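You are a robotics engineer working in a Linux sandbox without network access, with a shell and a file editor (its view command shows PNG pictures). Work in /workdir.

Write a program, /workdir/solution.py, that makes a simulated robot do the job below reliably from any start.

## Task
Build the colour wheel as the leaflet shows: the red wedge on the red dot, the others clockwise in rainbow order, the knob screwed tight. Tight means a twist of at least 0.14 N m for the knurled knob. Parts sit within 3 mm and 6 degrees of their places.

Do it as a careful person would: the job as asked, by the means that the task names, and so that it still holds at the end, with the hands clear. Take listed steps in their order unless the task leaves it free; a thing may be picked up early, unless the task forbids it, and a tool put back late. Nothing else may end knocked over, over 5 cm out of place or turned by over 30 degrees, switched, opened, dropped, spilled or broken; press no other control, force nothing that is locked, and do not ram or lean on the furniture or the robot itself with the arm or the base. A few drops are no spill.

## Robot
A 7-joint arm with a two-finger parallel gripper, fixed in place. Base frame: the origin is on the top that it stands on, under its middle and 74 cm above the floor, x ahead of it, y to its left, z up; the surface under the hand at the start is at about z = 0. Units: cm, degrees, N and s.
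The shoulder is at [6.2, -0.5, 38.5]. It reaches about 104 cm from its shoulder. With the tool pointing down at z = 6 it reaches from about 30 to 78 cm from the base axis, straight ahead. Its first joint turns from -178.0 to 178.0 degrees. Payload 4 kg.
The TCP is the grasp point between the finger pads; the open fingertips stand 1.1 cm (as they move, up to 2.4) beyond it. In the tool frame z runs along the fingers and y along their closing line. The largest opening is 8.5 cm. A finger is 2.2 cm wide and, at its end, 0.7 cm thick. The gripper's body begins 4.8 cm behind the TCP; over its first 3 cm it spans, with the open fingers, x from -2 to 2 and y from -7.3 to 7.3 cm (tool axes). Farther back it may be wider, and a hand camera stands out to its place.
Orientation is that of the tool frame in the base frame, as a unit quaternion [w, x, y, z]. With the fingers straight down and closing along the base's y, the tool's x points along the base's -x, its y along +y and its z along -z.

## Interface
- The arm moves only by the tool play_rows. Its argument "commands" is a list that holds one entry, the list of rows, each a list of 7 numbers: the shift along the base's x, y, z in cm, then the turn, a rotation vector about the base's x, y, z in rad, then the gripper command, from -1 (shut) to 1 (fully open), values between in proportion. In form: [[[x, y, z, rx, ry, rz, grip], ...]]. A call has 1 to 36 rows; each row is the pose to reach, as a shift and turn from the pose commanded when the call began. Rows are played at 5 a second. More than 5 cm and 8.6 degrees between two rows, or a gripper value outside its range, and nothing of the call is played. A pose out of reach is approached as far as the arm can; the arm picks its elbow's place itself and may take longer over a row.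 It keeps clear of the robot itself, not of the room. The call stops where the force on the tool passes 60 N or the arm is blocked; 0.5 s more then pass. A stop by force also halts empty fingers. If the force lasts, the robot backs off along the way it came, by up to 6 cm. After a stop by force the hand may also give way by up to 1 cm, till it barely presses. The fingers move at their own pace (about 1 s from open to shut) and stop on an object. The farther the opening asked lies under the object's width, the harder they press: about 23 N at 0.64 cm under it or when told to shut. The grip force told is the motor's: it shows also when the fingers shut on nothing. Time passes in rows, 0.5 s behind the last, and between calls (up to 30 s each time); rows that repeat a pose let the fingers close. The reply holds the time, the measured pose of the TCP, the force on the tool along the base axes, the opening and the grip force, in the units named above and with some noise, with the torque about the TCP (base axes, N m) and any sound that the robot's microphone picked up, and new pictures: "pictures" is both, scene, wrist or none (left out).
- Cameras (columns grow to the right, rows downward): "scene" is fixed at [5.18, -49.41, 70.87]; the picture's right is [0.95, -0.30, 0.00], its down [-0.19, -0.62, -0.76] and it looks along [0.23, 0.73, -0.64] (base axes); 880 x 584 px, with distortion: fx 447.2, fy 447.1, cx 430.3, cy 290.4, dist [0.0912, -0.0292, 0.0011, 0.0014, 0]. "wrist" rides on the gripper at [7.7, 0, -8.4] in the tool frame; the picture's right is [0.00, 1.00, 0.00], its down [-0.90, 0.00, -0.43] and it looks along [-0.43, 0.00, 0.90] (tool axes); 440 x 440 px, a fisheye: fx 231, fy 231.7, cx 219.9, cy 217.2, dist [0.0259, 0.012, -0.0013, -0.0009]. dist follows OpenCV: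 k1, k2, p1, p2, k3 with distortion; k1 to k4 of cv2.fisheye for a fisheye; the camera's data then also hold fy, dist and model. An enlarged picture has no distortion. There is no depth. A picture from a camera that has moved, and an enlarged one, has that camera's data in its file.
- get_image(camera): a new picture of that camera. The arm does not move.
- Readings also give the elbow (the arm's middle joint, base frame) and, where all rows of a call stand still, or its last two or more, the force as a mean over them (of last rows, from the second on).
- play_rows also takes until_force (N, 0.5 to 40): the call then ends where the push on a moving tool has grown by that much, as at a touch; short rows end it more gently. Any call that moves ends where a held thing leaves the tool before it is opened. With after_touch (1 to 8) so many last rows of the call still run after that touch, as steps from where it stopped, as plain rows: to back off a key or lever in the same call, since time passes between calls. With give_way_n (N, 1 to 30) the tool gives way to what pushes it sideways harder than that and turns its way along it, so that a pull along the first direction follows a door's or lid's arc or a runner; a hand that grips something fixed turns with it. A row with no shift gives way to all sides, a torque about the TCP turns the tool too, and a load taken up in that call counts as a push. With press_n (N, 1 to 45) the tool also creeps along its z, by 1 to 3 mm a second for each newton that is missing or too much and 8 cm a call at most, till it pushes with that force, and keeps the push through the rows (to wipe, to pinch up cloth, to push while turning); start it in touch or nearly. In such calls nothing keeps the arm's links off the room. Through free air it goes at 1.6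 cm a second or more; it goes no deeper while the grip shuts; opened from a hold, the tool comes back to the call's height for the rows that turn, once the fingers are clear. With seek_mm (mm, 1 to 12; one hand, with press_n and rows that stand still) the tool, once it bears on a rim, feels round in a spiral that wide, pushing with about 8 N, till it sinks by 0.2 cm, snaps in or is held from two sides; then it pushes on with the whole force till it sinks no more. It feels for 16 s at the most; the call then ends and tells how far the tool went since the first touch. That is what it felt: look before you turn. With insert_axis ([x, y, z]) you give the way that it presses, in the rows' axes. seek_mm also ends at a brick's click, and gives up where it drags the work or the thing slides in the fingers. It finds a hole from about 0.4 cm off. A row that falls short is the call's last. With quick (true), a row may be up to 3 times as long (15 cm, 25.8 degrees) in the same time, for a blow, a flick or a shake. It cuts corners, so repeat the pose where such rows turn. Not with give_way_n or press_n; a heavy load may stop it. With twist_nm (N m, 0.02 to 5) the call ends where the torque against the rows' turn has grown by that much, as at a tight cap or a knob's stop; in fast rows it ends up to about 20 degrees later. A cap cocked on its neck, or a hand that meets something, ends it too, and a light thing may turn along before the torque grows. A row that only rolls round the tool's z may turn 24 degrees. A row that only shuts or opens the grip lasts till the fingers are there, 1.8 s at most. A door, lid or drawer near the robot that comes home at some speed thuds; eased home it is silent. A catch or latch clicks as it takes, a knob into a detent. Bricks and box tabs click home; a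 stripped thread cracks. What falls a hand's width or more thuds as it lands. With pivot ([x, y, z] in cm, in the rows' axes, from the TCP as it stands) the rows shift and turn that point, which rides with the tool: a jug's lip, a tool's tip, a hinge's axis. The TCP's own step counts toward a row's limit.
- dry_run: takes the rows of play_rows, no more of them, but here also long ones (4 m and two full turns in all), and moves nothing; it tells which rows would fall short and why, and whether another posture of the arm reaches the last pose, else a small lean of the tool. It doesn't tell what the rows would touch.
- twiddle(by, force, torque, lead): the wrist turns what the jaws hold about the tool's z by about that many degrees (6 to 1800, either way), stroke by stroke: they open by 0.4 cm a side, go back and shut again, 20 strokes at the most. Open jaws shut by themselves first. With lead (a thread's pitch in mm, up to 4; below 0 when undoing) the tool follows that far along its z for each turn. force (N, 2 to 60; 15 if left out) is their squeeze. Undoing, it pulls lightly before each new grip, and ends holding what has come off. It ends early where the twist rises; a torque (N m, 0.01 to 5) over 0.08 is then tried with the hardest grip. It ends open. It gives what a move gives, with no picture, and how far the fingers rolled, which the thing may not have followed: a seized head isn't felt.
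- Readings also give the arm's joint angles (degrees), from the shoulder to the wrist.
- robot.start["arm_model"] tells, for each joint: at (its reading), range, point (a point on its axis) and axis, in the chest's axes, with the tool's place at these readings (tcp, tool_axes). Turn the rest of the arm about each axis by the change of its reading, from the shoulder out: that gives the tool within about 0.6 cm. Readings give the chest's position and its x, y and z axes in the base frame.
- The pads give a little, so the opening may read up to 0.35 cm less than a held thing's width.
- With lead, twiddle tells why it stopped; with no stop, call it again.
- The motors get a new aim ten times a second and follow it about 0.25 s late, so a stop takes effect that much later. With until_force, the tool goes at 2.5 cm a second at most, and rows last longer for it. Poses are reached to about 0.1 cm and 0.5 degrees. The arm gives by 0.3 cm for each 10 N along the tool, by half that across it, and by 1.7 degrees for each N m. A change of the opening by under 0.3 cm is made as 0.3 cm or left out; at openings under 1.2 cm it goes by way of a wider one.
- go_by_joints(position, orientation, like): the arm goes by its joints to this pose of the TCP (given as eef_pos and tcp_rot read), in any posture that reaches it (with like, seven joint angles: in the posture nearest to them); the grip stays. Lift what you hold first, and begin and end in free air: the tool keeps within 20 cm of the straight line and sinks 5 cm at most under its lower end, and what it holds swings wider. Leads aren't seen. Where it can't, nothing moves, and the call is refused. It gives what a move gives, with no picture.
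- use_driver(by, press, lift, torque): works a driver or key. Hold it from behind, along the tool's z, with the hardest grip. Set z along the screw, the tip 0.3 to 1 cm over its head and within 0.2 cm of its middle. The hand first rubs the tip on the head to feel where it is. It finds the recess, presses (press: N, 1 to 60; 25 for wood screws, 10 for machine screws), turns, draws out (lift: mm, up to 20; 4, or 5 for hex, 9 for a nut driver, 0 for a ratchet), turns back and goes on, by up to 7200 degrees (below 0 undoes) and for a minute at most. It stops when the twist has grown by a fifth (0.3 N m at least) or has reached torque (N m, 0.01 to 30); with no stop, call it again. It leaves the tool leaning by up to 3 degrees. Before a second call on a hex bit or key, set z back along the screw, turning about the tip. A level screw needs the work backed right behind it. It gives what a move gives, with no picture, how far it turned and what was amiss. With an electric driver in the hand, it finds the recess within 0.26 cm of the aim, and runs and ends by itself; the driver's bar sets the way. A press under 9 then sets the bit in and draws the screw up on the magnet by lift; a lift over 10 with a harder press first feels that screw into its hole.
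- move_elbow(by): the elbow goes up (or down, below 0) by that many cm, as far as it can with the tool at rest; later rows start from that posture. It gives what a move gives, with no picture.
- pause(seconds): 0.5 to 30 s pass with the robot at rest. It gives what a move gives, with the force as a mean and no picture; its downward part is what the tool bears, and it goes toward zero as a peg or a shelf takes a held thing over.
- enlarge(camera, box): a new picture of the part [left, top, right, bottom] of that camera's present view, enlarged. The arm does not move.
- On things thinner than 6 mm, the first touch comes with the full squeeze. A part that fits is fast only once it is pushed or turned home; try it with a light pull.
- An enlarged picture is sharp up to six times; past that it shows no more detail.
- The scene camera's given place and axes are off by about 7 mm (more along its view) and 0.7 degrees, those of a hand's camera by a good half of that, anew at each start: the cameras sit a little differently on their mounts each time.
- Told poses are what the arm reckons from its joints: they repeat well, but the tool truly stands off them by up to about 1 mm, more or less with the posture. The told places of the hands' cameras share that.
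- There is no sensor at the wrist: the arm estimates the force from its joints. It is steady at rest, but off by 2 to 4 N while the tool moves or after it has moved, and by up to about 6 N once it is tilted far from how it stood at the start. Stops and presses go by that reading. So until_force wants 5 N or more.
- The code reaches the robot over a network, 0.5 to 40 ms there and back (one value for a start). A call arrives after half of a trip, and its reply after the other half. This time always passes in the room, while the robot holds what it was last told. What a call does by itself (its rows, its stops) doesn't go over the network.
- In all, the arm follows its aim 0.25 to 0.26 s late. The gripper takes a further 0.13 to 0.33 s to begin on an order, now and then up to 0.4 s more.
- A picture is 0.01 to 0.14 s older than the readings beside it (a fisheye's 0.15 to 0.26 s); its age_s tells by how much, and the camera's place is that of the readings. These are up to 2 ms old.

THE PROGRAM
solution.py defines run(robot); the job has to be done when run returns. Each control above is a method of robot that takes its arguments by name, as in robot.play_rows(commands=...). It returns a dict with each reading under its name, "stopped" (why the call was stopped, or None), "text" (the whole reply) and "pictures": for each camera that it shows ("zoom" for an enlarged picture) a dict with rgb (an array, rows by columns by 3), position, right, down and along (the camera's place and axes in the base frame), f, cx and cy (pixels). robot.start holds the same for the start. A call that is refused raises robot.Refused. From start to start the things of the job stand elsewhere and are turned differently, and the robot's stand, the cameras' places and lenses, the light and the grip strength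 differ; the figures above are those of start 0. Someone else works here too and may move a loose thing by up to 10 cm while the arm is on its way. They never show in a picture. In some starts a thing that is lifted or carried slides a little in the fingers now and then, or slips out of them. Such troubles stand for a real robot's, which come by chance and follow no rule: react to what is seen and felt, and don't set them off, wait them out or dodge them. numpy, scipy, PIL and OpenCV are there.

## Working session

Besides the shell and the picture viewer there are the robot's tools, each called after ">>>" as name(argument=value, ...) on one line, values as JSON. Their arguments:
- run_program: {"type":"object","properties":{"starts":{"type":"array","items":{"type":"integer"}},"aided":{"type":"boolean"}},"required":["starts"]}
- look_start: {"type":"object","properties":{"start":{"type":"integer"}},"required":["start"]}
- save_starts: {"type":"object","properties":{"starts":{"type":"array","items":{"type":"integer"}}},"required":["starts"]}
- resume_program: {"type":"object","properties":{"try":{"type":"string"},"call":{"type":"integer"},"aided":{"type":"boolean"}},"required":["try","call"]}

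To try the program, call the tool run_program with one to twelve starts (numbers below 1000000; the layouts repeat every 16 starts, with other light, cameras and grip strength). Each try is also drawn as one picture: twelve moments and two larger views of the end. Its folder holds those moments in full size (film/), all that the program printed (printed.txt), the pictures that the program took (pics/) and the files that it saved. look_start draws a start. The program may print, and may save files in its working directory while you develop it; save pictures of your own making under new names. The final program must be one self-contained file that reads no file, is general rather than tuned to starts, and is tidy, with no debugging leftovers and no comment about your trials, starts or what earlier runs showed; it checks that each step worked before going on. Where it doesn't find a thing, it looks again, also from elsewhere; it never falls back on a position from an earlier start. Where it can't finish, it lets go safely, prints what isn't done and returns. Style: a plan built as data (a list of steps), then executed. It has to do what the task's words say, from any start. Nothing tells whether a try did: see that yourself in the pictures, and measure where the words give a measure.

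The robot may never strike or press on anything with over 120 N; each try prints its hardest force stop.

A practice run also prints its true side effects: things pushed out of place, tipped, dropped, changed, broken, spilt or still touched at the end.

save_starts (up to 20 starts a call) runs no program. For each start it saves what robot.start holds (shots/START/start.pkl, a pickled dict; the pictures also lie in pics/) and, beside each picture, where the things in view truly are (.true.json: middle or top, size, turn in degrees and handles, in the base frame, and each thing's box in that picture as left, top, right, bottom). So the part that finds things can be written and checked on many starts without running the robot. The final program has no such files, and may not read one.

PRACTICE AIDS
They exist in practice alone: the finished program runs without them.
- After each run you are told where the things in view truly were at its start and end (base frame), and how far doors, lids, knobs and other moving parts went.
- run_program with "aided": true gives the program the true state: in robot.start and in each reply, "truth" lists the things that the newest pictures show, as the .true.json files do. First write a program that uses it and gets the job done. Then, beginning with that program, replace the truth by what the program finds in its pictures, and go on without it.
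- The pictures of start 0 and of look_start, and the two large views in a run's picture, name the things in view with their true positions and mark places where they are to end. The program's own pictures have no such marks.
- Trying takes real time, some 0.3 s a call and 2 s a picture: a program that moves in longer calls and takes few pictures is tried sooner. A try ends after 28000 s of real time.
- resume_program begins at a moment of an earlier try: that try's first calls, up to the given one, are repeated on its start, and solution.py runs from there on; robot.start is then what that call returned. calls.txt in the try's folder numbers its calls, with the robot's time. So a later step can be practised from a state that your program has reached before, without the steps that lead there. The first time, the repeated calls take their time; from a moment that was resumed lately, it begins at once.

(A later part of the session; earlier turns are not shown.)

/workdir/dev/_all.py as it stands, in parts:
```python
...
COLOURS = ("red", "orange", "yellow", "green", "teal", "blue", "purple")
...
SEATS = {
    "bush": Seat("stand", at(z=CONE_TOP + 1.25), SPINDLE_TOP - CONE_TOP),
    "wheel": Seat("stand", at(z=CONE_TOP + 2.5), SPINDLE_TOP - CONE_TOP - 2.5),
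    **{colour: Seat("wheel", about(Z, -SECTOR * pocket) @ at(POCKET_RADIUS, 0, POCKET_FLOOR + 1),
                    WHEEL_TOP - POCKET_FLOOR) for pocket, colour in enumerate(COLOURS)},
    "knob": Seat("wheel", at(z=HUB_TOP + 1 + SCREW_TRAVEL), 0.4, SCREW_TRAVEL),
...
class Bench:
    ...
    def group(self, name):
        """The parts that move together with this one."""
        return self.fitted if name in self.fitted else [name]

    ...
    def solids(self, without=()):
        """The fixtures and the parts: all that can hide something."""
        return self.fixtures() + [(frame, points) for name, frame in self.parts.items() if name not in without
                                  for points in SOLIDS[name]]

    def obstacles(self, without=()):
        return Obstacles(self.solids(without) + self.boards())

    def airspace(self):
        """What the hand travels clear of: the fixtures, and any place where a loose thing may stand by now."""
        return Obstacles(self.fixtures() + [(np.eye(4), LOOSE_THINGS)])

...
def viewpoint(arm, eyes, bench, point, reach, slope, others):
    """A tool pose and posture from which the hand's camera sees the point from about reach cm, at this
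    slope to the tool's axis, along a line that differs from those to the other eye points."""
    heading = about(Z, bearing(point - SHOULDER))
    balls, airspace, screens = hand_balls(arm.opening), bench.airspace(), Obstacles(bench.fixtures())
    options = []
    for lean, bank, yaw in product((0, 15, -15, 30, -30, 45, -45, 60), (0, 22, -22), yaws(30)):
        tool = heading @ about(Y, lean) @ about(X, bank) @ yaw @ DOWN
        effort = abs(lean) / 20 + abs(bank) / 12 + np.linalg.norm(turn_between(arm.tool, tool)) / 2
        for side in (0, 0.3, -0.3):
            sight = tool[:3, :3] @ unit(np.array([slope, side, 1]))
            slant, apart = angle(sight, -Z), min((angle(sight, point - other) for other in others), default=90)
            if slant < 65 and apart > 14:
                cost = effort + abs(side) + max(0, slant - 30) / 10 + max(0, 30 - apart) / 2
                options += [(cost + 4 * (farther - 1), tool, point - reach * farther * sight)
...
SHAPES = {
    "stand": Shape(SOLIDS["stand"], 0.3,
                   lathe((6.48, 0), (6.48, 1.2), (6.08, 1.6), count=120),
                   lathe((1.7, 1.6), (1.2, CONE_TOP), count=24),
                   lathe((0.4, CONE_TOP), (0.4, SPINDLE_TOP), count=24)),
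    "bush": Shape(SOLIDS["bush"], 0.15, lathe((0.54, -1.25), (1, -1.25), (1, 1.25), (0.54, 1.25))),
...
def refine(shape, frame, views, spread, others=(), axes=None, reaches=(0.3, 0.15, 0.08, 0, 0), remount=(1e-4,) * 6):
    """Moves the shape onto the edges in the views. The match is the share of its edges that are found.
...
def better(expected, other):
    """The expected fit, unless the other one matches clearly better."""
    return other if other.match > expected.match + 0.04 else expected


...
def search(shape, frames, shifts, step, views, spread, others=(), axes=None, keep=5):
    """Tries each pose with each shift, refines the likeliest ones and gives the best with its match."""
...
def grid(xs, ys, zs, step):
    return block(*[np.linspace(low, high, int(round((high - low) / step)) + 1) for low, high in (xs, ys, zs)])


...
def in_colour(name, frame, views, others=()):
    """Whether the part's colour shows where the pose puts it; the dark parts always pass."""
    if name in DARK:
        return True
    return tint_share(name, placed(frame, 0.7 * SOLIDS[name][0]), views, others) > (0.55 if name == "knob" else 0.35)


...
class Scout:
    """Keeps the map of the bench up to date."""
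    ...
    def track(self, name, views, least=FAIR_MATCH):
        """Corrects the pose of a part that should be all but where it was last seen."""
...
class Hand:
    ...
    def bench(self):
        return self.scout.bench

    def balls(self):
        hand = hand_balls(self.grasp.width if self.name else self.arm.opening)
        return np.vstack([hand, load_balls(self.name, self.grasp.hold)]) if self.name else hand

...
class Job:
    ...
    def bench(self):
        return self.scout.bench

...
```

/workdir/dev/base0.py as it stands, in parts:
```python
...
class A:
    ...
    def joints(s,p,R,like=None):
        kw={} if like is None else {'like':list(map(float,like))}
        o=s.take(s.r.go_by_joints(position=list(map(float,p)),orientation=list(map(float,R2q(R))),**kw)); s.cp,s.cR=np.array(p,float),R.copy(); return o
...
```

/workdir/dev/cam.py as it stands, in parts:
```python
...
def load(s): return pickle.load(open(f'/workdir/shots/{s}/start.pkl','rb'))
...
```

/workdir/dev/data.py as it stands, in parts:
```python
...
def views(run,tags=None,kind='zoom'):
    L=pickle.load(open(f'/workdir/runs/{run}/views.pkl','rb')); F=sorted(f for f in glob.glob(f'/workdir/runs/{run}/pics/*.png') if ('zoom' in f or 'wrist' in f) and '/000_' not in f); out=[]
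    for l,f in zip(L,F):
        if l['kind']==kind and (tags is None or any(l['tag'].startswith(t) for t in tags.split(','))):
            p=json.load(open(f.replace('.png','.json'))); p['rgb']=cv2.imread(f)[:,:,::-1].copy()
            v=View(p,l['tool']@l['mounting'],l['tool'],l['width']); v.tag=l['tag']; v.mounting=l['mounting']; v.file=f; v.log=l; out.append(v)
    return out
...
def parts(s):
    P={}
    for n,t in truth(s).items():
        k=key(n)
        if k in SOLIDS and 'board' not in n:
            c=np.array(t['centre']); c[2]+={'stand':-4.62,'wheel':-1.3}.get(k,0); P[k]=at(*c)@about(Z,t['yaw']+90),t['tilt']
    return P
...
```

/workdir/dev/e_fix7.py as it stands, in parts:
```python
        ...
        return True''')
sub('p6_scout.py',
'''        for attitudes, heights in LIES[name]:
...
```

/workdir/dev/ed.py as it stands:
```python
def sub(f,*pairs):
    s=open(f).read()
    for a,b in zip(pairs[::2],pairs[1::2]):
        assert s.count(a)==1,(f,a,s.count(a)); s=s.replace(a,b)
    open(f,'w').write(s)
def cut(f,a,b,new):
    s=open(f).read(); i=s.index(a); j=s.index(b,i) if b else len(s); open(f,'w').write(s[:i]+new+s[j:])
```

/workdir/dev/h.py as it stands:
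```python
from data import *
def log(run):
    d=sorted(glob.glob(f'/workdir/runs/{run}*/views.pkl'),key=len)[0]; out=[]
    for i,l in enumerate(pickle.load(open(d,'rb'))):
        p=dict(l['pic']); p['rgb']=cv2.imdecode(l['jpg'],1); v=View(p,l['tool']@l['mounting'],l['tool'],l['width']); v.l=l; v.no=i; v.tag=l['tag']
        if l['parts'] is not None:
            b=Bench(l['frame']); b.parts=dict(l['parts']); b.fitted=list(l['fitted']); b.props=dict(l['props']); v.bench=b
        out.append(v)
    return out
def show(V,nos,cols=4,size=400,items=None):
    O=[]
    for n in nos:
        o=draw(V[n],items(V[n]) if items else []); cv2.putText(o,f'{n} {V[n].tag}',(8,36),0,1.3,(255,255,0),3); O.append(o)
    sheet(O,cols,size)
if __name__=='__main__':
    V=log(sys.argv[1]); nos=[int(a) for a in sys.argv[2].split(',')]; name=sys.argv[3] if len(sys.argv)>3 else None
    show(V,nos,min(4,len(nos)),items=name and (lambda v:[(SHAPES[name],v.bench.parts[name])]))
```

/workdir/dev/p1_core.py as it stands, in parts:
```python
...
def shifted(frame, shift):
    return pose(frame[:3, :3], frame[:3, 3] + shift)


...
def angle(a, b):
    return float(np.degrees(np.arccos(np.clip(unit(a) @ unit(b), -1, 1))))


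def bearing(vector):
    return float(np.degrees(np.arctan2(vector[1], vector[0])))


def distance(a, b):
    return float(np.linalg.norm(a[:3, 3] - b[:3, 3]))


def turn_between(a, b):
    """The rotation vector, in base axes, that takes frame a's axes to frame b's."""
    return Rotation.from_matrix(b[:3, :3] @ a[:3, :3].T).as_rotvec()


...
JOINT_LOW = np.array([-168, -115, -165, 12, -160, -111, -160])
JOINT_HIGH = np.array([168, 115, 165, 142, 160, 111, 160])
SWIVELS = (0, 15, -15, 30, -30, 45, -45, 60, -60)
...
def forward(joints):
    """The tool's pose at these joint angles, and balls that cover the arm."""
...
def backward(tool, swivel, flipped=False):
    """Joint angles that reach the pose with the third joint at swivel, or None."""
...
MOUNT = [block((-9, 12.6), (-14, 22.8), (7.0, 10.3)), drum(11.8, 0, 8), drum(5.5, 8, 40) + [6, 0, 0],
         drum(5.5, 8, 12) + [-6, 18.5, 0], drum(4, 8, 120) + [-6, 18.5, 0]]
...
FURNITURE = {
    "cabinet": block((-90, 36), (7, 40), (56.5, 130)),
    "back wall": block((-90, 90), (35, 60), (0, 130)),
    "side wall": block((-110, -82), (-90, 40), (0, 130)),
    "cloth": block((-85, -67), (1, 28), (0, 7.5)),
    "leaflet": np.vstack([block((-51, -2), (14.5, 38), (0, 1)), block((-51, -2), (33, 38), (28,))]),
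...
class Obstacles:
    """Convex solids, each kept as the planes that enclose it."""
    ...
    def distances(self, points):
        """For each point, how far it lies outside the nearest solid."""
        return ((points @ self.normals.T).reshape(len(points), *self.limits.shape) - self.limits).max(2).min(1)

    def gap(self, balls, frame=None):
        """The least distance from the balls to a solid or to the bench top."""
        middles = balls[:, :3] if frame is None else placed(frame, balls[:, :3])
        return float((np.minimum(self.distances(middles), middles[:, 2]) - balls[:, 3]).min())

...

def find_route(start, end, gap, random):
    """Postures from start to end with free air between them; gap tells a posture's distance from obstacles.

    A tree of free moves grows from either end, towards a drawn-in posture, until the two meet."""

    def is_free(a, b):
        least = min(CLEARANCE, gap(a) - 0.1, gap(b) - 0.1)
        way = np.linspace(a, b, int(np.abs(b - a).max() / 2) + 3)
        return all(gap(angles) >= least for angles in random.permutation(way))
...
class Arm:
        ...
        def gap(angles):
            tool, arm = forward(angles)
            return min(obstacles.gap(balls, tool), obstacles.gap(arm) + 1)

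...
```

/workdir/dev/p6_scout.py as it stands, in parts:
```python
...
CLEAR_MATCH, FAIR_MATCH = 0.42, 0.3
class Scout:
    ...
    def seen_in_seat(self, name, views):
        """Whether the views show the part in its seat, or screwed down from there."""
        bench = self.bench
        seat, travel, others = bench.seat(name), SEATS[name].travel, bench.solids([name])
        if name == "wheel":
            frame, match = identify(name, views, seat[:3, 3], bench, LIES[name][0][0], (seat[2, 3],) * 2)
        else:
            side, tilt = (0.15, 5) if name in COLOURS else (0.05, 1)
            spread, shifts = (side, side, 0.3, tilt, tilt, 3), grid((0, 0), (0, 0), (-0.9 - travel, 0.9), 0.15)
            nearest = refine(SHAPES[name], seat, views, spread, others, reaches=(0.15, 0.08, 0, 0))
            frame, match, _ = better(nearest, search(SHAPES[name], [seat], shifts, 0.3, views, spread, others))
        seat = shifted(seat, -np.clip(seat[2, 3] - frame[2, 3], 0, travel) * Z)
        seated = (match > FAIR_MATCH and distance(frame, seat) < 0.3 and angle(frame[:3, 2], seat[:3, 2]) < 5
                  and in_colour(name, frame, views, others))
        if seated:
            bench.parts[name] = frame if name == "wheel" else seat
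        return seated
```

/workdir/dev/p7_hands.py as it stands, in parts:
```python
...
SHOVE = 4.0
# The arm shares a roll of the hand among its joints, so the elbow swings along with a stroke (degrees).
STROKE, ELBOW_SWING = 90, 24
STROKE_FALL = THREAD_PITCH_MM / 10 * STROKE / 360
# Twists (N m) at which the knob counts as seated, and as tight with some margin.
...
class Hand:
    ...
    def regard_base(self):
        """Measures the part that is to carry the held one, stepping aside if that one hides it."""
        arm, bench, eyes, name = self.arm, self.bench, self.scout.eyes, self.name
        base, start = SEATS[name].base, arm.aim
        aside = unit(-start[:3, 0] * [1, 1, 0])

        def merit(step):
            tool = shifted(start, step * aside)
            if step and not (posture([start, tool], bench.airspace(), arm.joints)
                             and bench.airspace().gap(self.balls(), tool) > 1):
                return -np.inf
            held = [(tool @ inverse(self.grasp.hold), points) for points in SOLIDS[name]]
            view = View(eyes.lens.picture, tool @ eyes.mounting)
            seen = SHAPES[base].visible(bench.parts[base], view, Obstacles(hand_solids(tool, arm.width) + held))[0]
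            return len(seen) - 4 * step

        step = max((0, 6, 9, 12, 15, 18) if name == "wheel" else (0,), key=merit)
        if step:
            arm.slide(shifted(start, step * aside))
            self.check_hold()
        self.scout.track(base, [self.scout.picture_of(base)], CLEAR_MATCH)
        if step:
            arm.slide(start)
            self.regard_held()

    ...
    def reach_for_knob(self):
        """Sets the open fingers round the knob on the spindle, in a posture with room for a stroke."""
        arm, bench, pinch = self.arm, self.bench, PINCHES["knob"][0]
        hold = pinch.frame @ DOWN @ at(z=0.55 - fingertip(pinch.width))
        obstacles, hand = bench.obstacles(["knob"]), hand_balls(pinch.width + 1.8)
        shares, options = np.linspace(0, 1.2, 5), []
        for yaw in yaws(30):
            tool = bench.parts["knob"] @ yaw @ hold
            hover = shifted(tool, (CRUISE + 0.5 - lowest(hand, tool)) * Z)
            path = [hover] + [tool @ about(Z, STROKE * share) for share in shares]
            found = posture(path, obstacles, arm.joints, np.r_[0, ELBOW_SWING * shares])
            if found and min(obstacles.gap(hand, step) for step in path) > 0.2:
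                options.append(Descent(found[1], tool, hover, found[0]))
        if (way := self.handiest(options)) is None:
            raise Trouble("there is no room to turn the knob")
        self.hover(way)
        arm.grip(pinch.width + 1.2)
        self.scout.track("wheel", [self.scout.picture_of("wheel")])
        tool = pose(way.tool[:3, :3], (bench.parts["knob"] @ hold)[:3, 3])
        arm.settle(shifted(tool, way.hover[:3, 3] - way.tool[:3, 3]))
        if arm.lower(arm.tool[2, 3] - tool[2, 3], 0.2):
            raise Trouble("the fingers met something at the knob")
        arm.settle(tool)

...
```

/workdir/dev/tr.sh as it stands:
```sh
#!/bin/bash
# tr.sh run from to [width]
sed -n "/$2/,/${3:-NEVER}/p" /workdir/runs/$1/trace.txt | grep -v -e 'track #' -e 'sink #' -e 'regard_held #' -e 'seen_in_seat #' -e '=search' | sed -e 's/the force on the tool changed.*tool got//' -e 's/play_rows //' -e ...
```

```bash
cd /workdir/dev; cat > t33.py <<'E'
from h import *
import os
out=[]
for d in sorted(glob.glob('/workdir/runs/02[0126]_start*'))[int(sys.argv[1])::2]:
    run=os.path.basename(d); V=log(run); txt=open(d+'/trace.txt').read().split('\n')
    import re
    cur=None
    for i,l in enumerate(txt):
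        m=re.search(r'seen_in_seat #\d+ (\w+)',l)
        if m and m.group(1) in COLOURS:
            name=m.group(1); vs=eval(re.search(r'v(\[[^\]]*\])',txt[i+1]).group(1)); views=[V[k] for k in vs]
            # state after tracking: next logged view holds it
            nxt=V[min(vs[-1]+1,len(V)-1)]; bench=views[-1].bench
            if name not in bench.fitted: bench.fitted.append(name)
            bench.parts[name]=bench.seat(name)
            s=Scout.__new__(Scout); s.bench=bench
            try: s.track('wheel',views)
            except Trouble: pass
            bench.fitted.remove(name)
            seat,others=bench.seat(name),bench.solids([name])
            spread,shifts=(0.15,0.15,0.3,5,5,3),grid((0,0),(0,0),(-.9,.9),.15)
            nearest=refine(SHAPES[name],seat,views,spread,others,reaches=(0.15,0.08,0,0))
            o=search(SHAPES[name],[seat],shifts,0.3,views,spread,others)
            f,m,_=better(nearest,o); dd=(f-seat)[:3,3]
            out.append((run,name,len(vs),np.hypot(*dd[:2]),dd[2],angle(f[:3,2],seat[:3,2]),m,(nearest.frame-seat)[2,3],nearest.match,'True' in txt[i+2],vs))
pickle.dump(out,open(f'/tmp/t33_{sys.argv[1]}.pkl','wb'))
E
(OMP_NUM_THREADS=1 python3 t33.py 0 & OMP_NUM_THREADS=1 python3 t33.py 1; wait) 2>&1 | tail; python3 - <<'E'
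import pickle,numpy as np
o=pickle.load(open('/tmp/t33_0.pkl','rb'))+pickle.load(open('/tmp/t33_1.pkl','rb'))
for n in (1,2):
    a=np.array([x[3:9] for x in o if x[2]==n]); print(n,len(a)); print(np.percentile(a,[0,1,5,50,95,99,100],axis=0).round(2))
for x in o:
    if x[3]>.2 or abs(x[4])>.3 or x[5]>4 or x[6]<.4 or not x[9]: print(x[:3],np.round(x[3:9],2),x[9:])
E
```

```text
1 236
[[0.   0.01 0.09 0.44 0.01 0.44]
 [0.01 0.03 0.11 0.47 0.03 0.47]
 [0.01 0.05 0.15 0.51 0.05 0.51]
 [0.04 0.11 0.56 0.61 0.11 0.61]
 [0.08 0.18 1.27 0.73 0.18 0.73]
 [0.1  0.2  1.72 0.75 0.2  0.75]
 [0.12 0.24 3.24 0.86 0.24 0.86]]
2 431
[[ 0.000e+00 -1.390e+00  2.000e-02  7.000e-02 -2.500e-01  3.000e-02]
 [ 1.000e-02 -8.800e-01  6.000e-02  2.600e-01 -1.700e-01  9.000e-02]
 [ 1.000e-02 -6.800e-01  1.100e-01  3.900e-01 -7.000e-02  2.700e-01]
 [ 5.000e-02  1.200e-01  4.600e-01  6.200e-01  1.200e-01  6.200e-01]
 [ 1.200e-01  2.300e-01  4.080e+00  7.100e-01  2.300e-01  7.100e-01]
 [ 1.800e-01  2.700e-01  7.940e+00  7.400e-01  2.900e-01  7.400e-01]
 [ 3.900e-01  5.500e-01  1.231e+01  7.800e-01  4.600e-01  7.800e-01]]
('020_start0', 'red', 2) [ 0.06 -0.51  4.43  0.46  0.1   0.36] (False, [28, 29])
('020_start0', 'red', 2) [ 0.21 -0.34  2.92  0.4   0.1   0.14] (False, [35, 36])
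('020_start0', 'red', 2) [ 0.09 -0.71  4.99  0.41  0.15  0.27] (False, [42, 43])
('020_start0', 'red', 2) [ 0.06 -0.74  2.79  0.38 -0.09  0.31] (False, [49, 50])
('020_start0', 'red', 2) [ 0.05 -0.55  7.12  0.4   0.2   0.24] (False, [56, 57])
('020_start0', 'orange', 2) [ 0.18 -0.92  3.79  0.4   0.11  0.15] (False, [71, 72])
('020_start0', 'teal', 2) [ 0.06 -0.61  2.22  0.39 -0.12  0.31] (False, [104, 105])
('020_start0', 'blue', 2) [ 0.1  -0.58  4.39  0.42  0.    0.34] (False, [117, 118])
('020_start0', 'green', 2) [0.02 0.1  0.42 0.65 0.1  0.65] (False, [135, 136])
('020_start11', 'purple', 1) [0.08 0.11 0.61 0.56 0.11 0.56] (False, [68])
('020_start2', 'yellow', 2) [ 0.12 -0.53  3.61  0.43  0.16  0.36] (False, [48, 49])
('020_start2', 'teal', 2) [ 0.04 -0.49  3.76  0.35 -0.08  0.29] (False, [69, 70])
('020_start2', 'purple', 2) [ 0.05 -0.74  6.25  0.31  0.09  0.25] (False, [88, 89])
('020_start2', 'purple', 2) [ 0.1  -0.93  2.26  0.46  0.23  0.22] (False, [99, 100])
('020_start5', 'yellow', 2) [ 0.04 -0.63  3.44  0.37 -0.05  0.27] (False, [40, 41])
('020_start5', 'yellow', 2) [ 0.18 -0.73  2.43  0.44  0.14  0.14] (False, [61, 62])
('020_start5', 'purple', 2) [ 0.05 -0.18  5.63  0.35 -0.18  0.35] (False, [115, 116])
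('021_start100', 'purple', 2) [ 0.07 -0.5   4.57  0.41  0.2   0.36] (False, [67, 68])
('021_start100', 'purple', 2) [ 0.05 -0.09  7.03  0.41 -0.09  0.41] (False, [74, 75])
('021_start103', 'yellow', 2) [ 0.16 -0.44  2.07  0.54  0.16  0.4 ] (False, [41, 42])
('021_start103', 'teal', 2) [ 0.14 -0.56  1.06  0.4  -0.11  0.21] (False, [60, 61])
('021_start103', 'blue', 2) [ 0.06 -0.7   4.3   0.3   0.12  0.22] (False, [73, 74])
('021_start103', 'blue', 2) [ 0.04 -0.68  6.33  0.31 -0.24  0.27] (False, [80, 81])
('021_start106', 'green', 2) [ 0.14 -0.71  1.11  0.47 -0.02  0.16] (False, [47, 48])
('021_start106', 'green', 2) [ 0.14 -0.65  1.81  0.45 -0.07  0.38] (False, [50, 51])
('021_start106', 'green', 2) [ 0.18 -0.64  1.33  0.44  0.12  0.19] (False, [53, 54])
('021_start106', 'green', 2) [ 0.16 -0.63  1.47  0.45 -0.09  0.37] (False, [56, 57])
('021_start106', 'green', 2) [ 0.26 -0.8   3.15  0.44  0.4   0.14] (False, [59, 60])
('021_start106', 'green', 2) [ 0.15 -0.63  1.72  0.46 -0.1   0.36] (False, [62, 63])
('021_start106', 'green', 2) [ 0.04 -0.72  3.    0.33  0.33  0.26] (False, [65, 66])
('021_start110', 'red', 2) [ 0.13 -0.55  1.5   0.47 -0.09  0.37] (False, [29, 30])
('022_start203', 'green', 2) [0.05 0.23 1.86 0.54 0.23 0.54] (False, [70, 71])
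('026_start304', 'red', 2) [0.02 0.33 2.58 0.57 0.46 0.49] (False, [85, 86])
('026_start304', 'yellow', 2) [0.16 0.3  0.82 0.59 0.3  0.59] (False, [85, 86])
('026_start304', 'yellow', 2) [0.16 0.28 0.81 0.59 0.28 0.59] (False, [89, 90])
('026_start304', 'red', 2) [0.11 0.06 4.46 0.07 0.06 0.07] (True, [96, 97])
('026_start304', 'orange', 2) [ 0.39 -0.69 12.03  0.33 -0.09  0.07] (True, [96, 97])
('026_start304', 'yellow', 2) [ 0.08 -0.09  2.41  0.08 -0.09  0.08] (True, [96, 97])
('026_start304', 'green', 2) [ 0.14 -1.39  9.66  0.4   0.07  0.03] (True, [96, 97])
('026_start304', 'teal', 2) [ 0.25 -0.41  9.59  0.24 -0.13  0.13] (True, [96, 97])
('026_start304', 'blue', 2) [ 0.1  -0.94  2.69  0.18 -0.08  0.07] (True, [96, 97])
('026_start304', 'purple', 2) [0.16 0.55 4.52 0.14 0.13 0.1 ] (True, [96, 97])
('026_start306', 'teal', 2) [ 0.02 -0.61  5.28  0.35 -0.14  0.3 ] (False, [70, 71])
('026_start308', 'orange', 2) [ 0.11 -1.16  4.18  0.44  0.12  0.37] (False, [42, 43])
('026_start310', 'yellow', 2) [ 0.06 -0.59  2.44  0.41 -0.15  0.32] (False, [43, 44])
('026_start310', 'green', 2) [0.03 0.28 2.63 0.53 0.28 0.53] (False, [77, 78])
('020_start13', 'green', 2) [ 0.01 -0.74  3.81  0.42 -0.06  0.37] (False, [60, 61])
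('020_start13', 'blue', 1) [0.07 0.12 0.35 0.71 0.12 0.71] (False, [81])
('020_start8', 'yellow', 2) [ 0.02 -0.42  3.08  0.37  0.03  0.29] (False, [39, 40])
('021_start102', 'orange', 2) [ 0.04 -0.12  5.19  0.32 -0.12  0.32] (False, [35, 36])
('021_start102', 'yellow', 2) [ 0.09 -0.58  0.87  0.33 -0.07  0.29] (False, [50, 51])
('021_start105', 'purple', 2) [ 0.1  -0.74  2.01  0.37 -0.06  0.28] (False, [65, 66])
('021_start108', 'red', 2) [ 0.05 -0.68  5.87  0.41 -0.02  0.35] (False, [35, 36])
('021_start111', 'orange', 2) [ 0.05 -0.68  8.29  0.42 -0.    0.38] (False, [35, 36])
('021_start111', 'teal', 2) [ 0.09 -0.79  2.94  0.42 -0.02  0.31] (False, [60, 61])
('021_start98', 'teal', 2) [ 0.1  -0.43  2.14  0.51  0.1   0.44] (False, [61, 62])
('022_start106', 'green', 2) [ 0.1  -0.62  3.6   0.38 -0.1   0.32] (False, [54, 55])
('022_start215', 'yellow', 2) [ 0.13 -0.49  2.71  0.49  0.13  0.39] (False, [41, 42])
('022_start215', 'purple', 2) [ 0.01 -0.62  3.98  0.41 -0.03  0.3 ] (False, [72, 73])
('026_start307', 'red', 2) [ 0.1  -0.74  2.66  0.45  0.18  0.29] (False, [39, 40])
('026_start307', 'red', 2) [ 0.1  -0.74  2.53  0.41 -0.03  0.3 ] (False, [46, 47])
('026_start309', 'orange', 2) [ 0.04 -0.18  6.14  0.35 -0.18  0.35] (False, [35, 36])
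('026_start309', 'orange', 2) [ 0.08 -0.78  2.04  0.45 -0.07  0.33] (False, [42, 43])
('026_start309', 'yellow', 2) [ 0.01 -0.57  0.7   0.44 -0.22  0.29] (False, [58, 59])
('026_start312', 'green', 2) [ 0.05 -0.44 12.31  0.37 -0.    0.24] (False, [47, 48])
('026_start314', 'teal', 2) [ 0.05 -0.25  2.58  0.41 -0.25  0.41] (False, [65, 66])
```

```bash
cd /workdir/dev; ./tr.sh 026_start307 'STEP put the bush' 'STEP put the wheel' 260; grep -n "blocked" ../runs/02*/trace.txt | cut -c1-330
```

```text
    62  STEP put the bush on the spindle #29
    62  examine #29 bush [14.86 -3.32  1.25]
    83   =identify bush v[13, 14] m0.71 [14.93 -3.45  1.3 ] t0.3 y-2.7 err[ 0.03  0.05 -0.  ] T0 dy0.0 
    83  =choose_grasp bush goals12 z4.3 c3.1+7.0 w2.0 o3.8 pitch28 roll0 tilt28 q[-51.  39. -30. 132.  20.  43. -29.] (4s)
    83  pick #33 bush
    96   =track [14.83 -3.48  1.3 ] t0.4 y-2.7 err[-0.07  0.02  0.  ] T0 dy0.0 
   108   #42 {uf7} -> stopped in row 11: the arm was blocked (forearm on something outside); the commanded pose is now the measured one | p [16.12 -4.48  3.21] F [-1.9, 1.2, -1.1] w 3.85 q [-35.  59.  -7. 142.  37.   7. -42.]  {}
   113   !! the fingers met something at the bush
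   113  recover #43 
   113  STEP put the bush on the spindle #43
   113  examine #43 stand [ 28.05 -34.21   0.  ]
   122   =identify stand v[16, 17] m0.59 [ 28.   -34.22  -0.01] t0.1 y-0.0 err[ 0.01 -0.01  0.04] T0 dy0.0 
   122   =track [ 28.   -34.22  -0.02] t0.2 y-0.0 err[ 0.01 -0.    0.03] T0 dy0.0 
   122  =seen_in_seat False err[ 13.11 -30.7    2.98] T0 dy0.0 
   122  overlook #49 [14.83 -3.48  2.2 ]
   129  =identify bush v[18, 19] m0.49 [14.86 -3.36  1.09] t2.8 y2.6 err[-0.04  0.14 -0.21] T0 dy0.0 
   129  =identify knob v[18, 19] m0.53 [ 22.74 -19.48   2.11] t9.4 y1.0 err[-0.16 -0.08 -0.09] T0 dy0.0 
   129  =identify knob v[18, 19] m0.00 [29.53 -7.89  1.28] t82.8 y176.8 err[ 6.63 11.51 -0.92] T0 dy0.0 
   129  =identify knob v[18, 19] m0.00 [30.22 -9.46  0.34] t101.2 y-102.4 err[ 7.32  9.94 -1.86] T0 dy0.0 
   129  examine #53 bush [14.86 -3.36  1.25]
   142   =identify bush v[20, 21] m0.67 [15.01 -3.56  1.26] t0.1 y1.6 err[ 0.11 -0.06 -0.04] T0 dy0.0 
   142  =choose_grasp bush goals12 z4.3 c4.7+4.6 w2.0 o3.8 pitch36 roll0 tilt36 q[-59.  46. -30. 122.  17.  55. 153.] (4s)
   142  pick #57 bush
   151   =track [14.97 -3.49  1.25] t0.2 y1.6 err[ 0.07  0.01 -0.05] T0 dy0.0 
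   169  =pick w1.94 
   172   =refine steady m0.86 d[-0.06  0.   -0.03] r[0.02 0.48 0.01] 
   172  =regard_held [ 27.99 -34.27  13.03] t0.6 y-89.9 err[-0.01 -0.07  0.03] T0 dy0.0 
   172  =track [ 27.98 -34.26  -0.1 ] t0.2 y-0.0 err[-0.01 -0.04 -0.05] T0 dy0.0 
   192   #80 {uf6} -> stopped in row 31:  | p [ 27.29 -35.01   5.72] F [-0.1, -1.0, 1.2] w 1.94 q [-82.  60.  -4.  98. -34.  50. 153.]  {}
   192  =sink True short[ 0.05 -0.02  0.03] 
   199  =seen_in_seat True err[-0.11 -0.04 -0.1 ] T0 dy0.0 
   199  STEP put the wheel on the spindle #84
../runs/026_start307/trace.txt:43:   108   #42 play_rows {'until_force': 7} -> stopped in row 11: the arm was blocked (forearm on something outside); the commanded pose is now the measured one | p [16.12 -4.48  3.21] F [-1.9, 1.2, -1.1] w 3.85 q [-35.  59.  -7. 142.  37.   7. -42.]  {}
```

View /workdir/runs/026_start307/film.png

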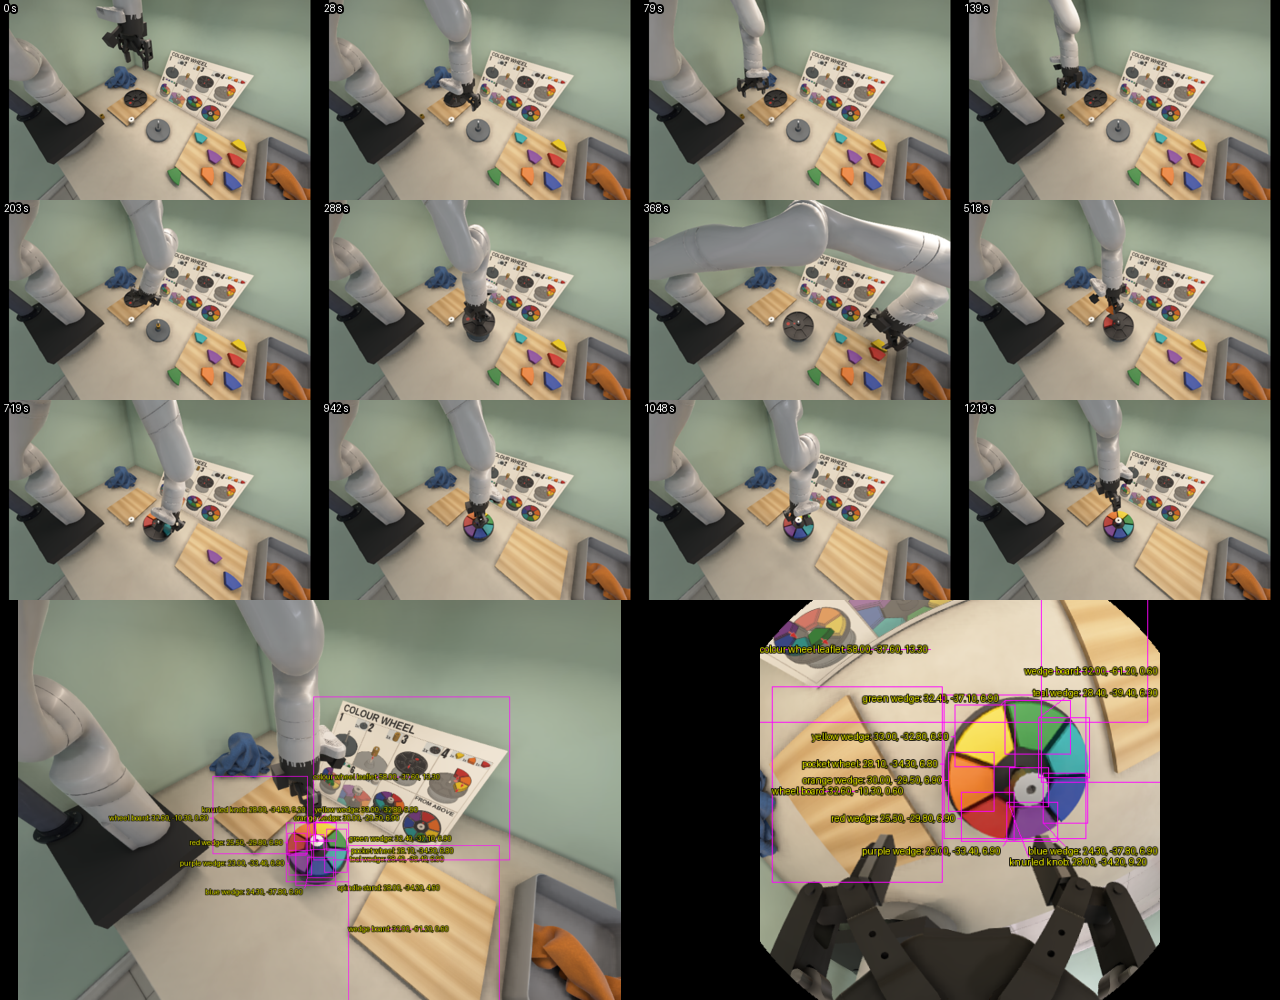

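```bash
cd /workdir/dev; cat > t34.py <<'E'
from h import *
V=log('026_start307'); v=V[15]; b=v.bench
print(v.tag, v.tool[:3,3], b.frame[:3,3], bearing(b.frame[:3,0]))
q1=np.array([-35,59,-7,142,37,7,-42.]); t1,balls=forward(q1); print(t1[:3,3])
for n,p in FURNITURE.items(): print(n, Obstacles([(b.frame,p)]).distances(balls[:,:3])-balls[:,3])
print('mount',Obstacles([(np.eye(4),p) for p in MOUNT]).distances(balls[:,:3])-balls[:,3])
q0=backward(v.tool,-30); print(q0)
def jac(q):
    t=forward(q)[0]; J=[]
    for d in np.eye(7)*1e-3:
        u=forward(q+d)[0]; J.append(np.r_[(u-t)[:3,3]/100,turn_between(t,u)]/1e-3)
    return t,np.array(J).T
q=q0.copy()
for s in np.linspace(0,1,30):
    goal=shifted(v.tool,s*(t1-v.tool)[:3,3])
    for _ in range(3):
        t,J=jac(q); q=q+np.linalg.pinv(J)@np.r_[(goal-t)[:3,3]/100,turn_between(t,goal)]
print('minnorm',q)
for s in (-30,-20,-10,-7,0): print(s,backward(t1,s))
E
python3 t34.py; head -50 ../runs/026_start307/calls.txt | tail -20 | cut -c1-250
```

```text
pick [20.92 -7.3  14.69] [ 32.02 -61.21  -0.03] -90.20062267549322
[16.21 -4.56  3.21]
cabinet [ 9.76  6.06  1.85 -2.85 -0.85  1.54  4.83  8.11 11.4  14.68 17.97 20.76]
back wall [37.76 34.06 29.85 25.15 27.15 28.64 29.63 30.63 31.62 32.61 33.61 34.1 ]
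side wall [28.74 31.31 33.38 34.96 34.91 34.36 33.31 32.26 31.21 30.16 29.11 27.56]
cloth [41.13 43.91 46.73 49.47 47.14 44.32 40.99 37.67 34.38 31.23 28.07 24.42]
leaflet [40.83 40.13 38.93 37.23 36.35 34.97 33.09 31.21 29.33 27.45 25.57 23.19]
mount [15.54 20.64 25.23 29.33 26.74 23.64 21.2  19.77 18.35 17.   15.65 13.8 ]
[-51.38  39.27 -30.   132.13  19.86  43.21 -28.13]
minnorm [-36.5   59.48  -9.27 140.2   35.31  11.   -39.23]
-30 [-52.47  64.18 -30.   142.    76.53  26.46 -84.09]
-20 [-45.    61.09 -20.   142.    70.11  17.05 -76.5 ]
-10 [-37.33  59.3  -10.   142.    50.81   8.89 -56.13]
-7 [-35.  59.  -7. 142.  37.   7. -42.]
0 [-29.55  58.71   0.   142.   -19.55   5.92  15.27]
31 79.3 s enlarge
32 83.4 s go_by_joints
33 83.4 s enlarge
34 94.5 s go_by_joints
35 96.4 s play_rows
36 96.4 s enlarge
37 96.6 s dry_run
38 97.5 s play_rows
39 98.4 s play_rows
40 99.3 s play_rows
41 104.6 s play_rows
42 108.4 s play_rows
43 112.9 s play_rows
44 115.0 s play_rows
45 116.9 s go_by_joints
46 118.4 s go_by_joints
47 118.4 s enlarge
48 121.8 s go_by_joints
49 121.8 s enlarge
50 125.4 s go_by_joints
```

```bash
cd /workdir/dev; cat > t35.py <<'E'
from h import *
import re,os
def onward(joints, tool):
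    same, beside = (backward(tool, joints[2] + more, joints[5] < 0) for more in (0, 1))
    if same is None or beside is None: return None
    swing = beside - same
    return backward(tool, joints[2] + (joints - same) @ swing / (swing @ swing), joints[5] < 0)
JOINT_HIGH[3]=146
V=log('026_start307'); v=V[15]
q1=np.array([-35,59,-7,142,37,7,-42.]); t1,balls=forward(q1)
for n in (3,5,9,30):
    q=backward(v.tool,-30)
    for s in np.linspace(0,1,n)[1:]: q=onward(q,shifted(v.tool,s*(t1-v.tool)[:3,3]))
    print(n,q)
E
python3 t35.py; grep -h "twiddle" ../runs/026_start3{04,05,06,07,08}/trace.txt | awk 'NR%6==1' | cut -c1-260; grep -h -A3 "STEP screw" ../runs/026_start30[45]/trace.txt | cut -c1-200
```

```text
3 [-34.42  59.24  -6.6  140.2   23.93   9.8  -27.58]
5 [-35.35  59.34  -7.79 140.2   29.31  10.28 -33.07]
9 [-36.1   59.43  -8.75 140.2   33.29  10.74 -37.16]
30 [-36.46  59.48  -9.22 140.2   35.1   10.97 -39.01]
   851  #400 twiddle {'by': 90, 'lead': 1.25, 'force': 15, 'torque': 0.12} ->  | p [48.99 17.26 11.93] F [0.4, -1.0, -1.7] w 4.76 q [  42.   46.   32.  104.  -36.   40. -112.]  {'fingers rolled': 90.0}
  1092  #442 twiddle {'by': 90, 'lead': 1.25, 'force': 40, 'torque': 0.22} -> the twist at the wrist rose to the torque asked for | p [48.95 17.31 11.23] F [0.3, -1.6, -1.8] w 4.76 q [ 30.  44.  13. 103. -16.  34. -46.]  {'fingers rolled': 2.0}
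   963  #408 twiddle {'by': 90, 'lead': 1.25, 'force': 15, 'torque': 0.12} -> the twist at the wrist rose to the torque asked for | p [37.16 35.68 11.3 ] F [1.7, 0.5, 0.6] w 4.84 q [  66.   47.   28.  102.  -33.   40. -107.]  {'fingers rolled': 63.0}
  1175  #504 twiddle {'by': 90, 'lead': 1.25, 'force': 15, 'torque': 0.12} ->  | p [ 32.68 -36.94  11.46] F [1.0, -2.8, -0.4] w 4.74 q [-27.  50.  42. 106. -48.  44. -87.]  {'fingers rolled': 90.0}
  1048  #457 twiddle {'by': 90, 'lead': 1.25, 'force': 15, 'torque': 0.12} ->  | p [ 28.08 -34.25  11.53] F [1.4, 1.3, 0.4] w 4.75 q [-40.  42.  25. 115. -34.  31. -31.]  {'fingers rolled': 90.0}
   891  #417 twiddle {'by': 90, 'lead': 1.25, 'force': 15, 'torque': 0.12} ->  | p [45.74 14.09 11.94] F [1.9, -1.2, -0.3] w 4.73 q [ 11.  41. -11. 111.  15.  29.  28.]  {'fingers rolled': 90.0}
  1113  #455 twiddle {'by': 90, 'lead': 1.25, 'force': 40, 'torque': 0.22} -> the twist at the wrist rose to the torque asked for | p [45.75 14.13 11.35] F [-0.1, -0.9, -0.8] w 4.73 q [ -4.  47. -35. 110.  45.  37.  82.]  {'fingers rolled': 2.0}
   795  STEP screw the knob tight #382
   801  track #385 wheel
   801   =search v[82] m0.72 d[-0.15 -0.01 -0.01] r[-0.11  0.12  0.06] 
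   801  =track [48.91 17.32  5.66] t0.2 y-61.5 err[-0.09  0.02  0.16] T0 dy0.5 
--
   680  STEP screw the knob tight #350
   684  track #353 wheel
   684   =search v[76] m0.66 d[-0.03  0.   -0.01] r[ 0.33 -0.23  0.03] 
   684  =track [37.11 35.71  5.63] t0.2 y118.8 err[-0.08  0.01  0.13] T0 dy0.8 
```

```bash
cd /workdir/dev; cat t24.py; cat ed.py; grep -n "posture(\|ELBOW_SWING" p*.py
```

```text
# offline planning over all layouts, with a kinematic stand-in for the arm
from data import *
import _all as A
class FA(Arm):
    def __init__(s,q): s.joints=np.array(q,float); s.tool=s.aim=forward(s.joints)[0]; s.opening=WIDEST; s.n=0; s.top=0; s.barred=[]
    def jump(s,t,j):
        s.top=max(s.top,*[forward(q)[0][2,3] for q in np.linspace(s.joints,j,8)]); s.joints=j; s.tool=s.aim=t; s.n+=1
from h import log
V=log('017_start1'); eyes=types.SimpleNamespace(mounting=V[18].l['mounting'])
def full(s):
    P=parts(s)
    if s==1 and 'bush' not in P: P['bush']=(at(-2.8,23,1.25),0)
    return P
def trial(s,rng=None):
    b=Bench(bench_frame(s)); P=full(s); b.parts={n:f for n,(f,t) in P.items()}; b.parts['stand']=at(*b.parts['stand'][:2,3])
    b.parts['wheel']=at(0,0,1.2-b.parts['wheel'][2,3])@b.parts['wheel']
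    for n,(f,t) in P.items():
        if t: b.parts[n]=grounded(n,pose(f[:3,:3],[*f[:2,3],3.3 if t<50 else 2.2])@about(X,0)); b.parts[n][2,3]={'bush':2.45}.get(n,2.2)
    a=FA(load(s)['joint angles']); out=[]
    def go(t,j,balls,what):
        c=time.time(); n=a.n; a.top=0; z=max(a.tool[2,3],t[2,3])
        try: a.travel(t,j,b.airspace(),balls)
        except Trouble as e: out.append(f'!!{what}:{e}'); a.jump(t,j)
        if time.time()-c>1.5 or a.n-n>3 or a.top>z+6: out.append(f'{what}:+{a.top-z:.0f}cm,{a.n-n}legs,{time.time()-c:.1f}s')
    def look(p,n,reach,slope,what):
        E=[]
        for _ in range(n):
            c=time.time()
            try: t,j=viewpoint(a,eyes,b,p,reach,slope,E)
            except Trouble as e: out.append(f'!!{what}:{e}'); return
            if time.time()-c>2: out.append(f'vp {what} {time.time()-c:.1f}s')
            go(t,j,hand_balls(WIDEST),'look '+what); E.append((t@eyes.mounting)[:3,3])
    look(b.parts['stand'][:3,3]+2*Z,3,26,-.33,'stand')
    for ar in (WEDGE_AREA,WHEEL_AREA): look(placed(b.frame,ar),2,34,-.14,'area')
    for n in ('bush','wheel',*COLOURS,'knob'):
        look(b.parts[n][:3,3],2,19+extent(n)/2,-.33,n)
        c=time.time(); plan=choose_grasp(b,n,seats(b,n),a.joints,[])
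        if time.time()-c>3: out.append(f'grasp {n} {time.time()-c:.0f}s')
        if plan is None: out.append(f'stage {n}')
        else:
            g,w=plan
            if g.cost+w.cost>5: out.append(f'{n} c{g.cost:.1f}+{w.cost:.1f}')
            go(w.hover,w.joints,hand_balls(WIDEST),'to '+n)
            d=min(deliveries(b,n,g,seats(b,n),a.joints),key=lambda w:w.cost)
            go(d.hover,d.joints,np.vstack([hand_balls(g.width),load_balls(n,g.hold)]),'carry '+n)
        b.parts[n]=b.seat(n); b.fitted.append(n)
    print(s,'legs',a.n,*out,sep=' | ',flush=True)
if __name__=='__main__':
    for s in map(int,sys.argv[1:]): trial(s)
def sub(f,*pairs):
    s=open(f).read()
    for a,b in zip(pairs[::2],pairs[1::2]):
        assert s.count(a)==1,(f,a,s.count(a)); s=s.replace(a,b)
    open(f,'w').write(s)
def cut(f,a,b,new):
    s=open(f).read(); i=s.index(a); j=s.index(b,i) if b else len(s); open(f,'w').write(s[:i]+new+s[j:])
p1_core.py:238:def posture(path, obstacles, near, swings=0):
p3_parts.py:156:            found = posture([tool], airspace, arm.joints)
p7_hands.py:25:STROKE, ELBOW_SWING = 90, 24
p7_hands.py:51:        found = posture(path[::4], obstacles, near)
p7_hands.py:152:            if way and posture(path, others, way.joints):
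p7_hands.py:255:            if step and not (posture([start, tool], bench.airspace(), arm.joints)
p7_hands.py:373:            found = posture(path, obstacles, arm.joints, np.r_[0, ELBOW_SWING * shares])
```

```bash
cd /workdir/dev; (OMP_NUM_THREADS=1 python3 t24.py 0 1 2 3 4 5 6 7 > /tmp/o1 & OMP_NUM_THREADS=1 python3 t24.py 8 9 10 11 12 13 14 15 > /tmp/o2; wait); cat /tmp/o1 /tmp/o2
python3 - <<'E'
from ed import *
cut('p1_core.py','def posture(','def find_route','''def course(joints, path):
    """The postures in which the arm passes the poses, or None. Its elbow swings so that its joints move least."""
    chain, flipped = [joints], joints[5] < 0
    for tool in path:
        same, beside = (backward(tool, chain[-1][2] + more, flipped) for more in (0, 1))
        if same is None or beside is None:
            return None
        swing = beside - same
        chain.append(backward(tool, same[2] + (chain[-1] - same) @ swing / (swing @ swing), flipped))
        if chain[-1] is None or np.abs(chain[-1] - chain[-2]).max() > 40:
            return None
    return np.array(chain)


def strain(joints, path, obstacles):
    """How awkward it is to go on along the path from this posture; infinite if the arm can't."""
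    chain = course(joints, path)
    if chain is None or (gap := min(obstacles.gap(forward(angles)[1]) for angles in chain)) < 0.3:
        return np.inf
    margin = np.minimum(chain - JOINT_LOW, JOINT_HIGH - chain).min()
    return max(0, 3 - gap) + max(0, 10 - margin) / 5 + max(0, 15 - np.abs(chain[:, 5]).min()) / 5


def posture(path, obstacles, near):
    """The handiest joint angles from which the arm can follow the path, and their cost; or None."""
    best = None, np.inf
    for swivel, flipped in product(SWIVELS, (False, True)):
        if abs(swivel) / 10 < best[1] and (joints := backward(path[0], swivel, flipped)) is not None:
            cost = (abs(swivel) / 10 + max(0, abs(joints[4]) - 70) / 20 + np.abs(joints - near).max() / 90
                    + strain(joints, path[1:], obstacles))
            best = (joints, cost) if cost < best[1] else best
    return best if best[1] < np.inf else None


''')
sub('p7_hands.py','''# The arm shares a roll of the hand among its joints, so the elbow swings along with a stroke (degrees).
STROKE, ELBOW_SWING = 90, 24
''','STROKE = 90\n',
'found = posture(path, obstacles, arm.joints, np.r_[0, ELBOW_SWING * shares])','found = posture(path, obstacles, arm.joints)',
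'''        shares, options = np.linspace(0, 1.2, 5), []
''','''        options = []
''',
'for share in shares]','for share in np.linspace(0, 1.2, 5)]',
'''            if step and not (posture([start, tool], bench.airspace(), arm.joints)
                             and bench.airspace().gap(self.balls(), tool) > 1):
                return -np.inf
''','''            path = [shifted(start, share * step * aside) for share in (0.33, 0.67, 1)]
            if step and (strain(arm.joints, path, airspace) == np.inf or airspace.gap(self.balls(), tool) < 1):
                return -np.inf
''','''        base, start = SEATS[name].base, arm.aim
''','''        base, start, airspace = SEATS[name].base, arm.aim, bench.airspace()
''',
'''            if way and posture(path, others, way.joints):
''','''            if way and strain(way.joints, [way.hover, *path], others) < np.inf:
''')
sub('p6_scout.py','''        seated = (match > FAIR_MATCH and distance(frame, seat) < 0.3 and angle(frame[:3, 2], seat[:3, 2]) < 5
                  and in_colour(name, frame, views, others))
''','''        off = (frame - seat)[:3, 3]
        seated = (np.linalg.norm(off[:2]) < 0.3 and -0.3 < off[2] < (0.5 if name in COLOURS else 0.3)
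                  and angle(frame[:3, 2], seat[:3, 2]) < 5
                  and match > FAIR_MATCH and in_colour(name, frame, views, others))
''')
E
(OMP_NUM_THREADS=1 python3 t24.py 0 1 2 3 4 5 6 7 > /tmp/o1 & sleep 1; OMP_NUM_THREADS=1 python3 t24.py 8 9 10 11 12 13 14 15 > /tmp/o2; wait); echo; cat /tmp/o1 /tmp/o2
```

```text
8 | legs | 55 | grasp yellow 4s | yellow c1.4+6.3 | teal c3.1+3.4
9 | legs | 51 | yellow c5.1+1.5
10 | legs | 48 | yellow c1.7+4.8 | blue c1.4+4.3
11 | legs | 48 | yellow c1.7+5.1
12 | legs | 52 | grasp yellow 5s | yellow c1.4+6.9 | carry yellow:+8cm,2legs,0.5s | blue c1.4+5.1
13 | legs | 49 | grasp yellow 4s | yellow c4.1+1.8
14 | legs | 52 | yellow c5.1+1.4
15 | legs | 50 | grasp teal 4s | teal c1.4+5.9 | blue c1.4+4.7

0 | legs | 51 | red c1.4+3.9 | grasp yellow 7s | yellow c3.3+7.0 | grasp teal 8s | teal c3.1+6.9 | blue c1.4+5.1
1 | legs | 54 | bush c4.7+10.3
2 | legs | 53 | grasp bush 4s | bush c3.1+8.6 | wheel c0.7+5.0 | yellow c5.7+1.3
3 | legs | 52 | grasp bush 4s | bush c4.7+6.2 | wheel c0.7+6.5
4 | legs | 50 | blue c1.4+5.1
5 | legs | 52 | red c1.7+5.1 | grasp yellow 10s | yellow c4.1+6.9 | blue c2.4+4.1
6 | legs | 51 | grasp yellow 10s | yellow c8.4+1.1 | blue c2.4+4.1
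7 | legs | 53 | grasp yellow 9s | yellow c4.7+7.1
8 | legs | 56 | grasp yellow 6s | yellow c1.4+7.1 | teal c3.1+3.4
9 | legs | 53 | yellow c5.1+2.4
10 | legs | 49 | yellow c2.7+4.7 | green c2.4+4.2 | blue c1.4+5.0
11 | legs | 51 | red c0.7+5.5 | yellow c1.7+6.0
12 | legs | 51 | grasp yellow 7s | yellow c1.4+6.4 | blue c1.4+5.1
13 | legs | 49 | grasp yellow 7s | yellow c4.1+2.2
14 | legs | 52 | grasp yellow 3s | yellow c5.1+1.4
15 | legs | 50 | grasp teal 7s | teal c3.1+3.1 | blue c2.4+4.1Traceback (most recent call last):
  File "/workdir/dev/t24.py", line 4, in <module>
    class FA(Arm):
             ^^^
NameError: name 'Arm' is not defined
```

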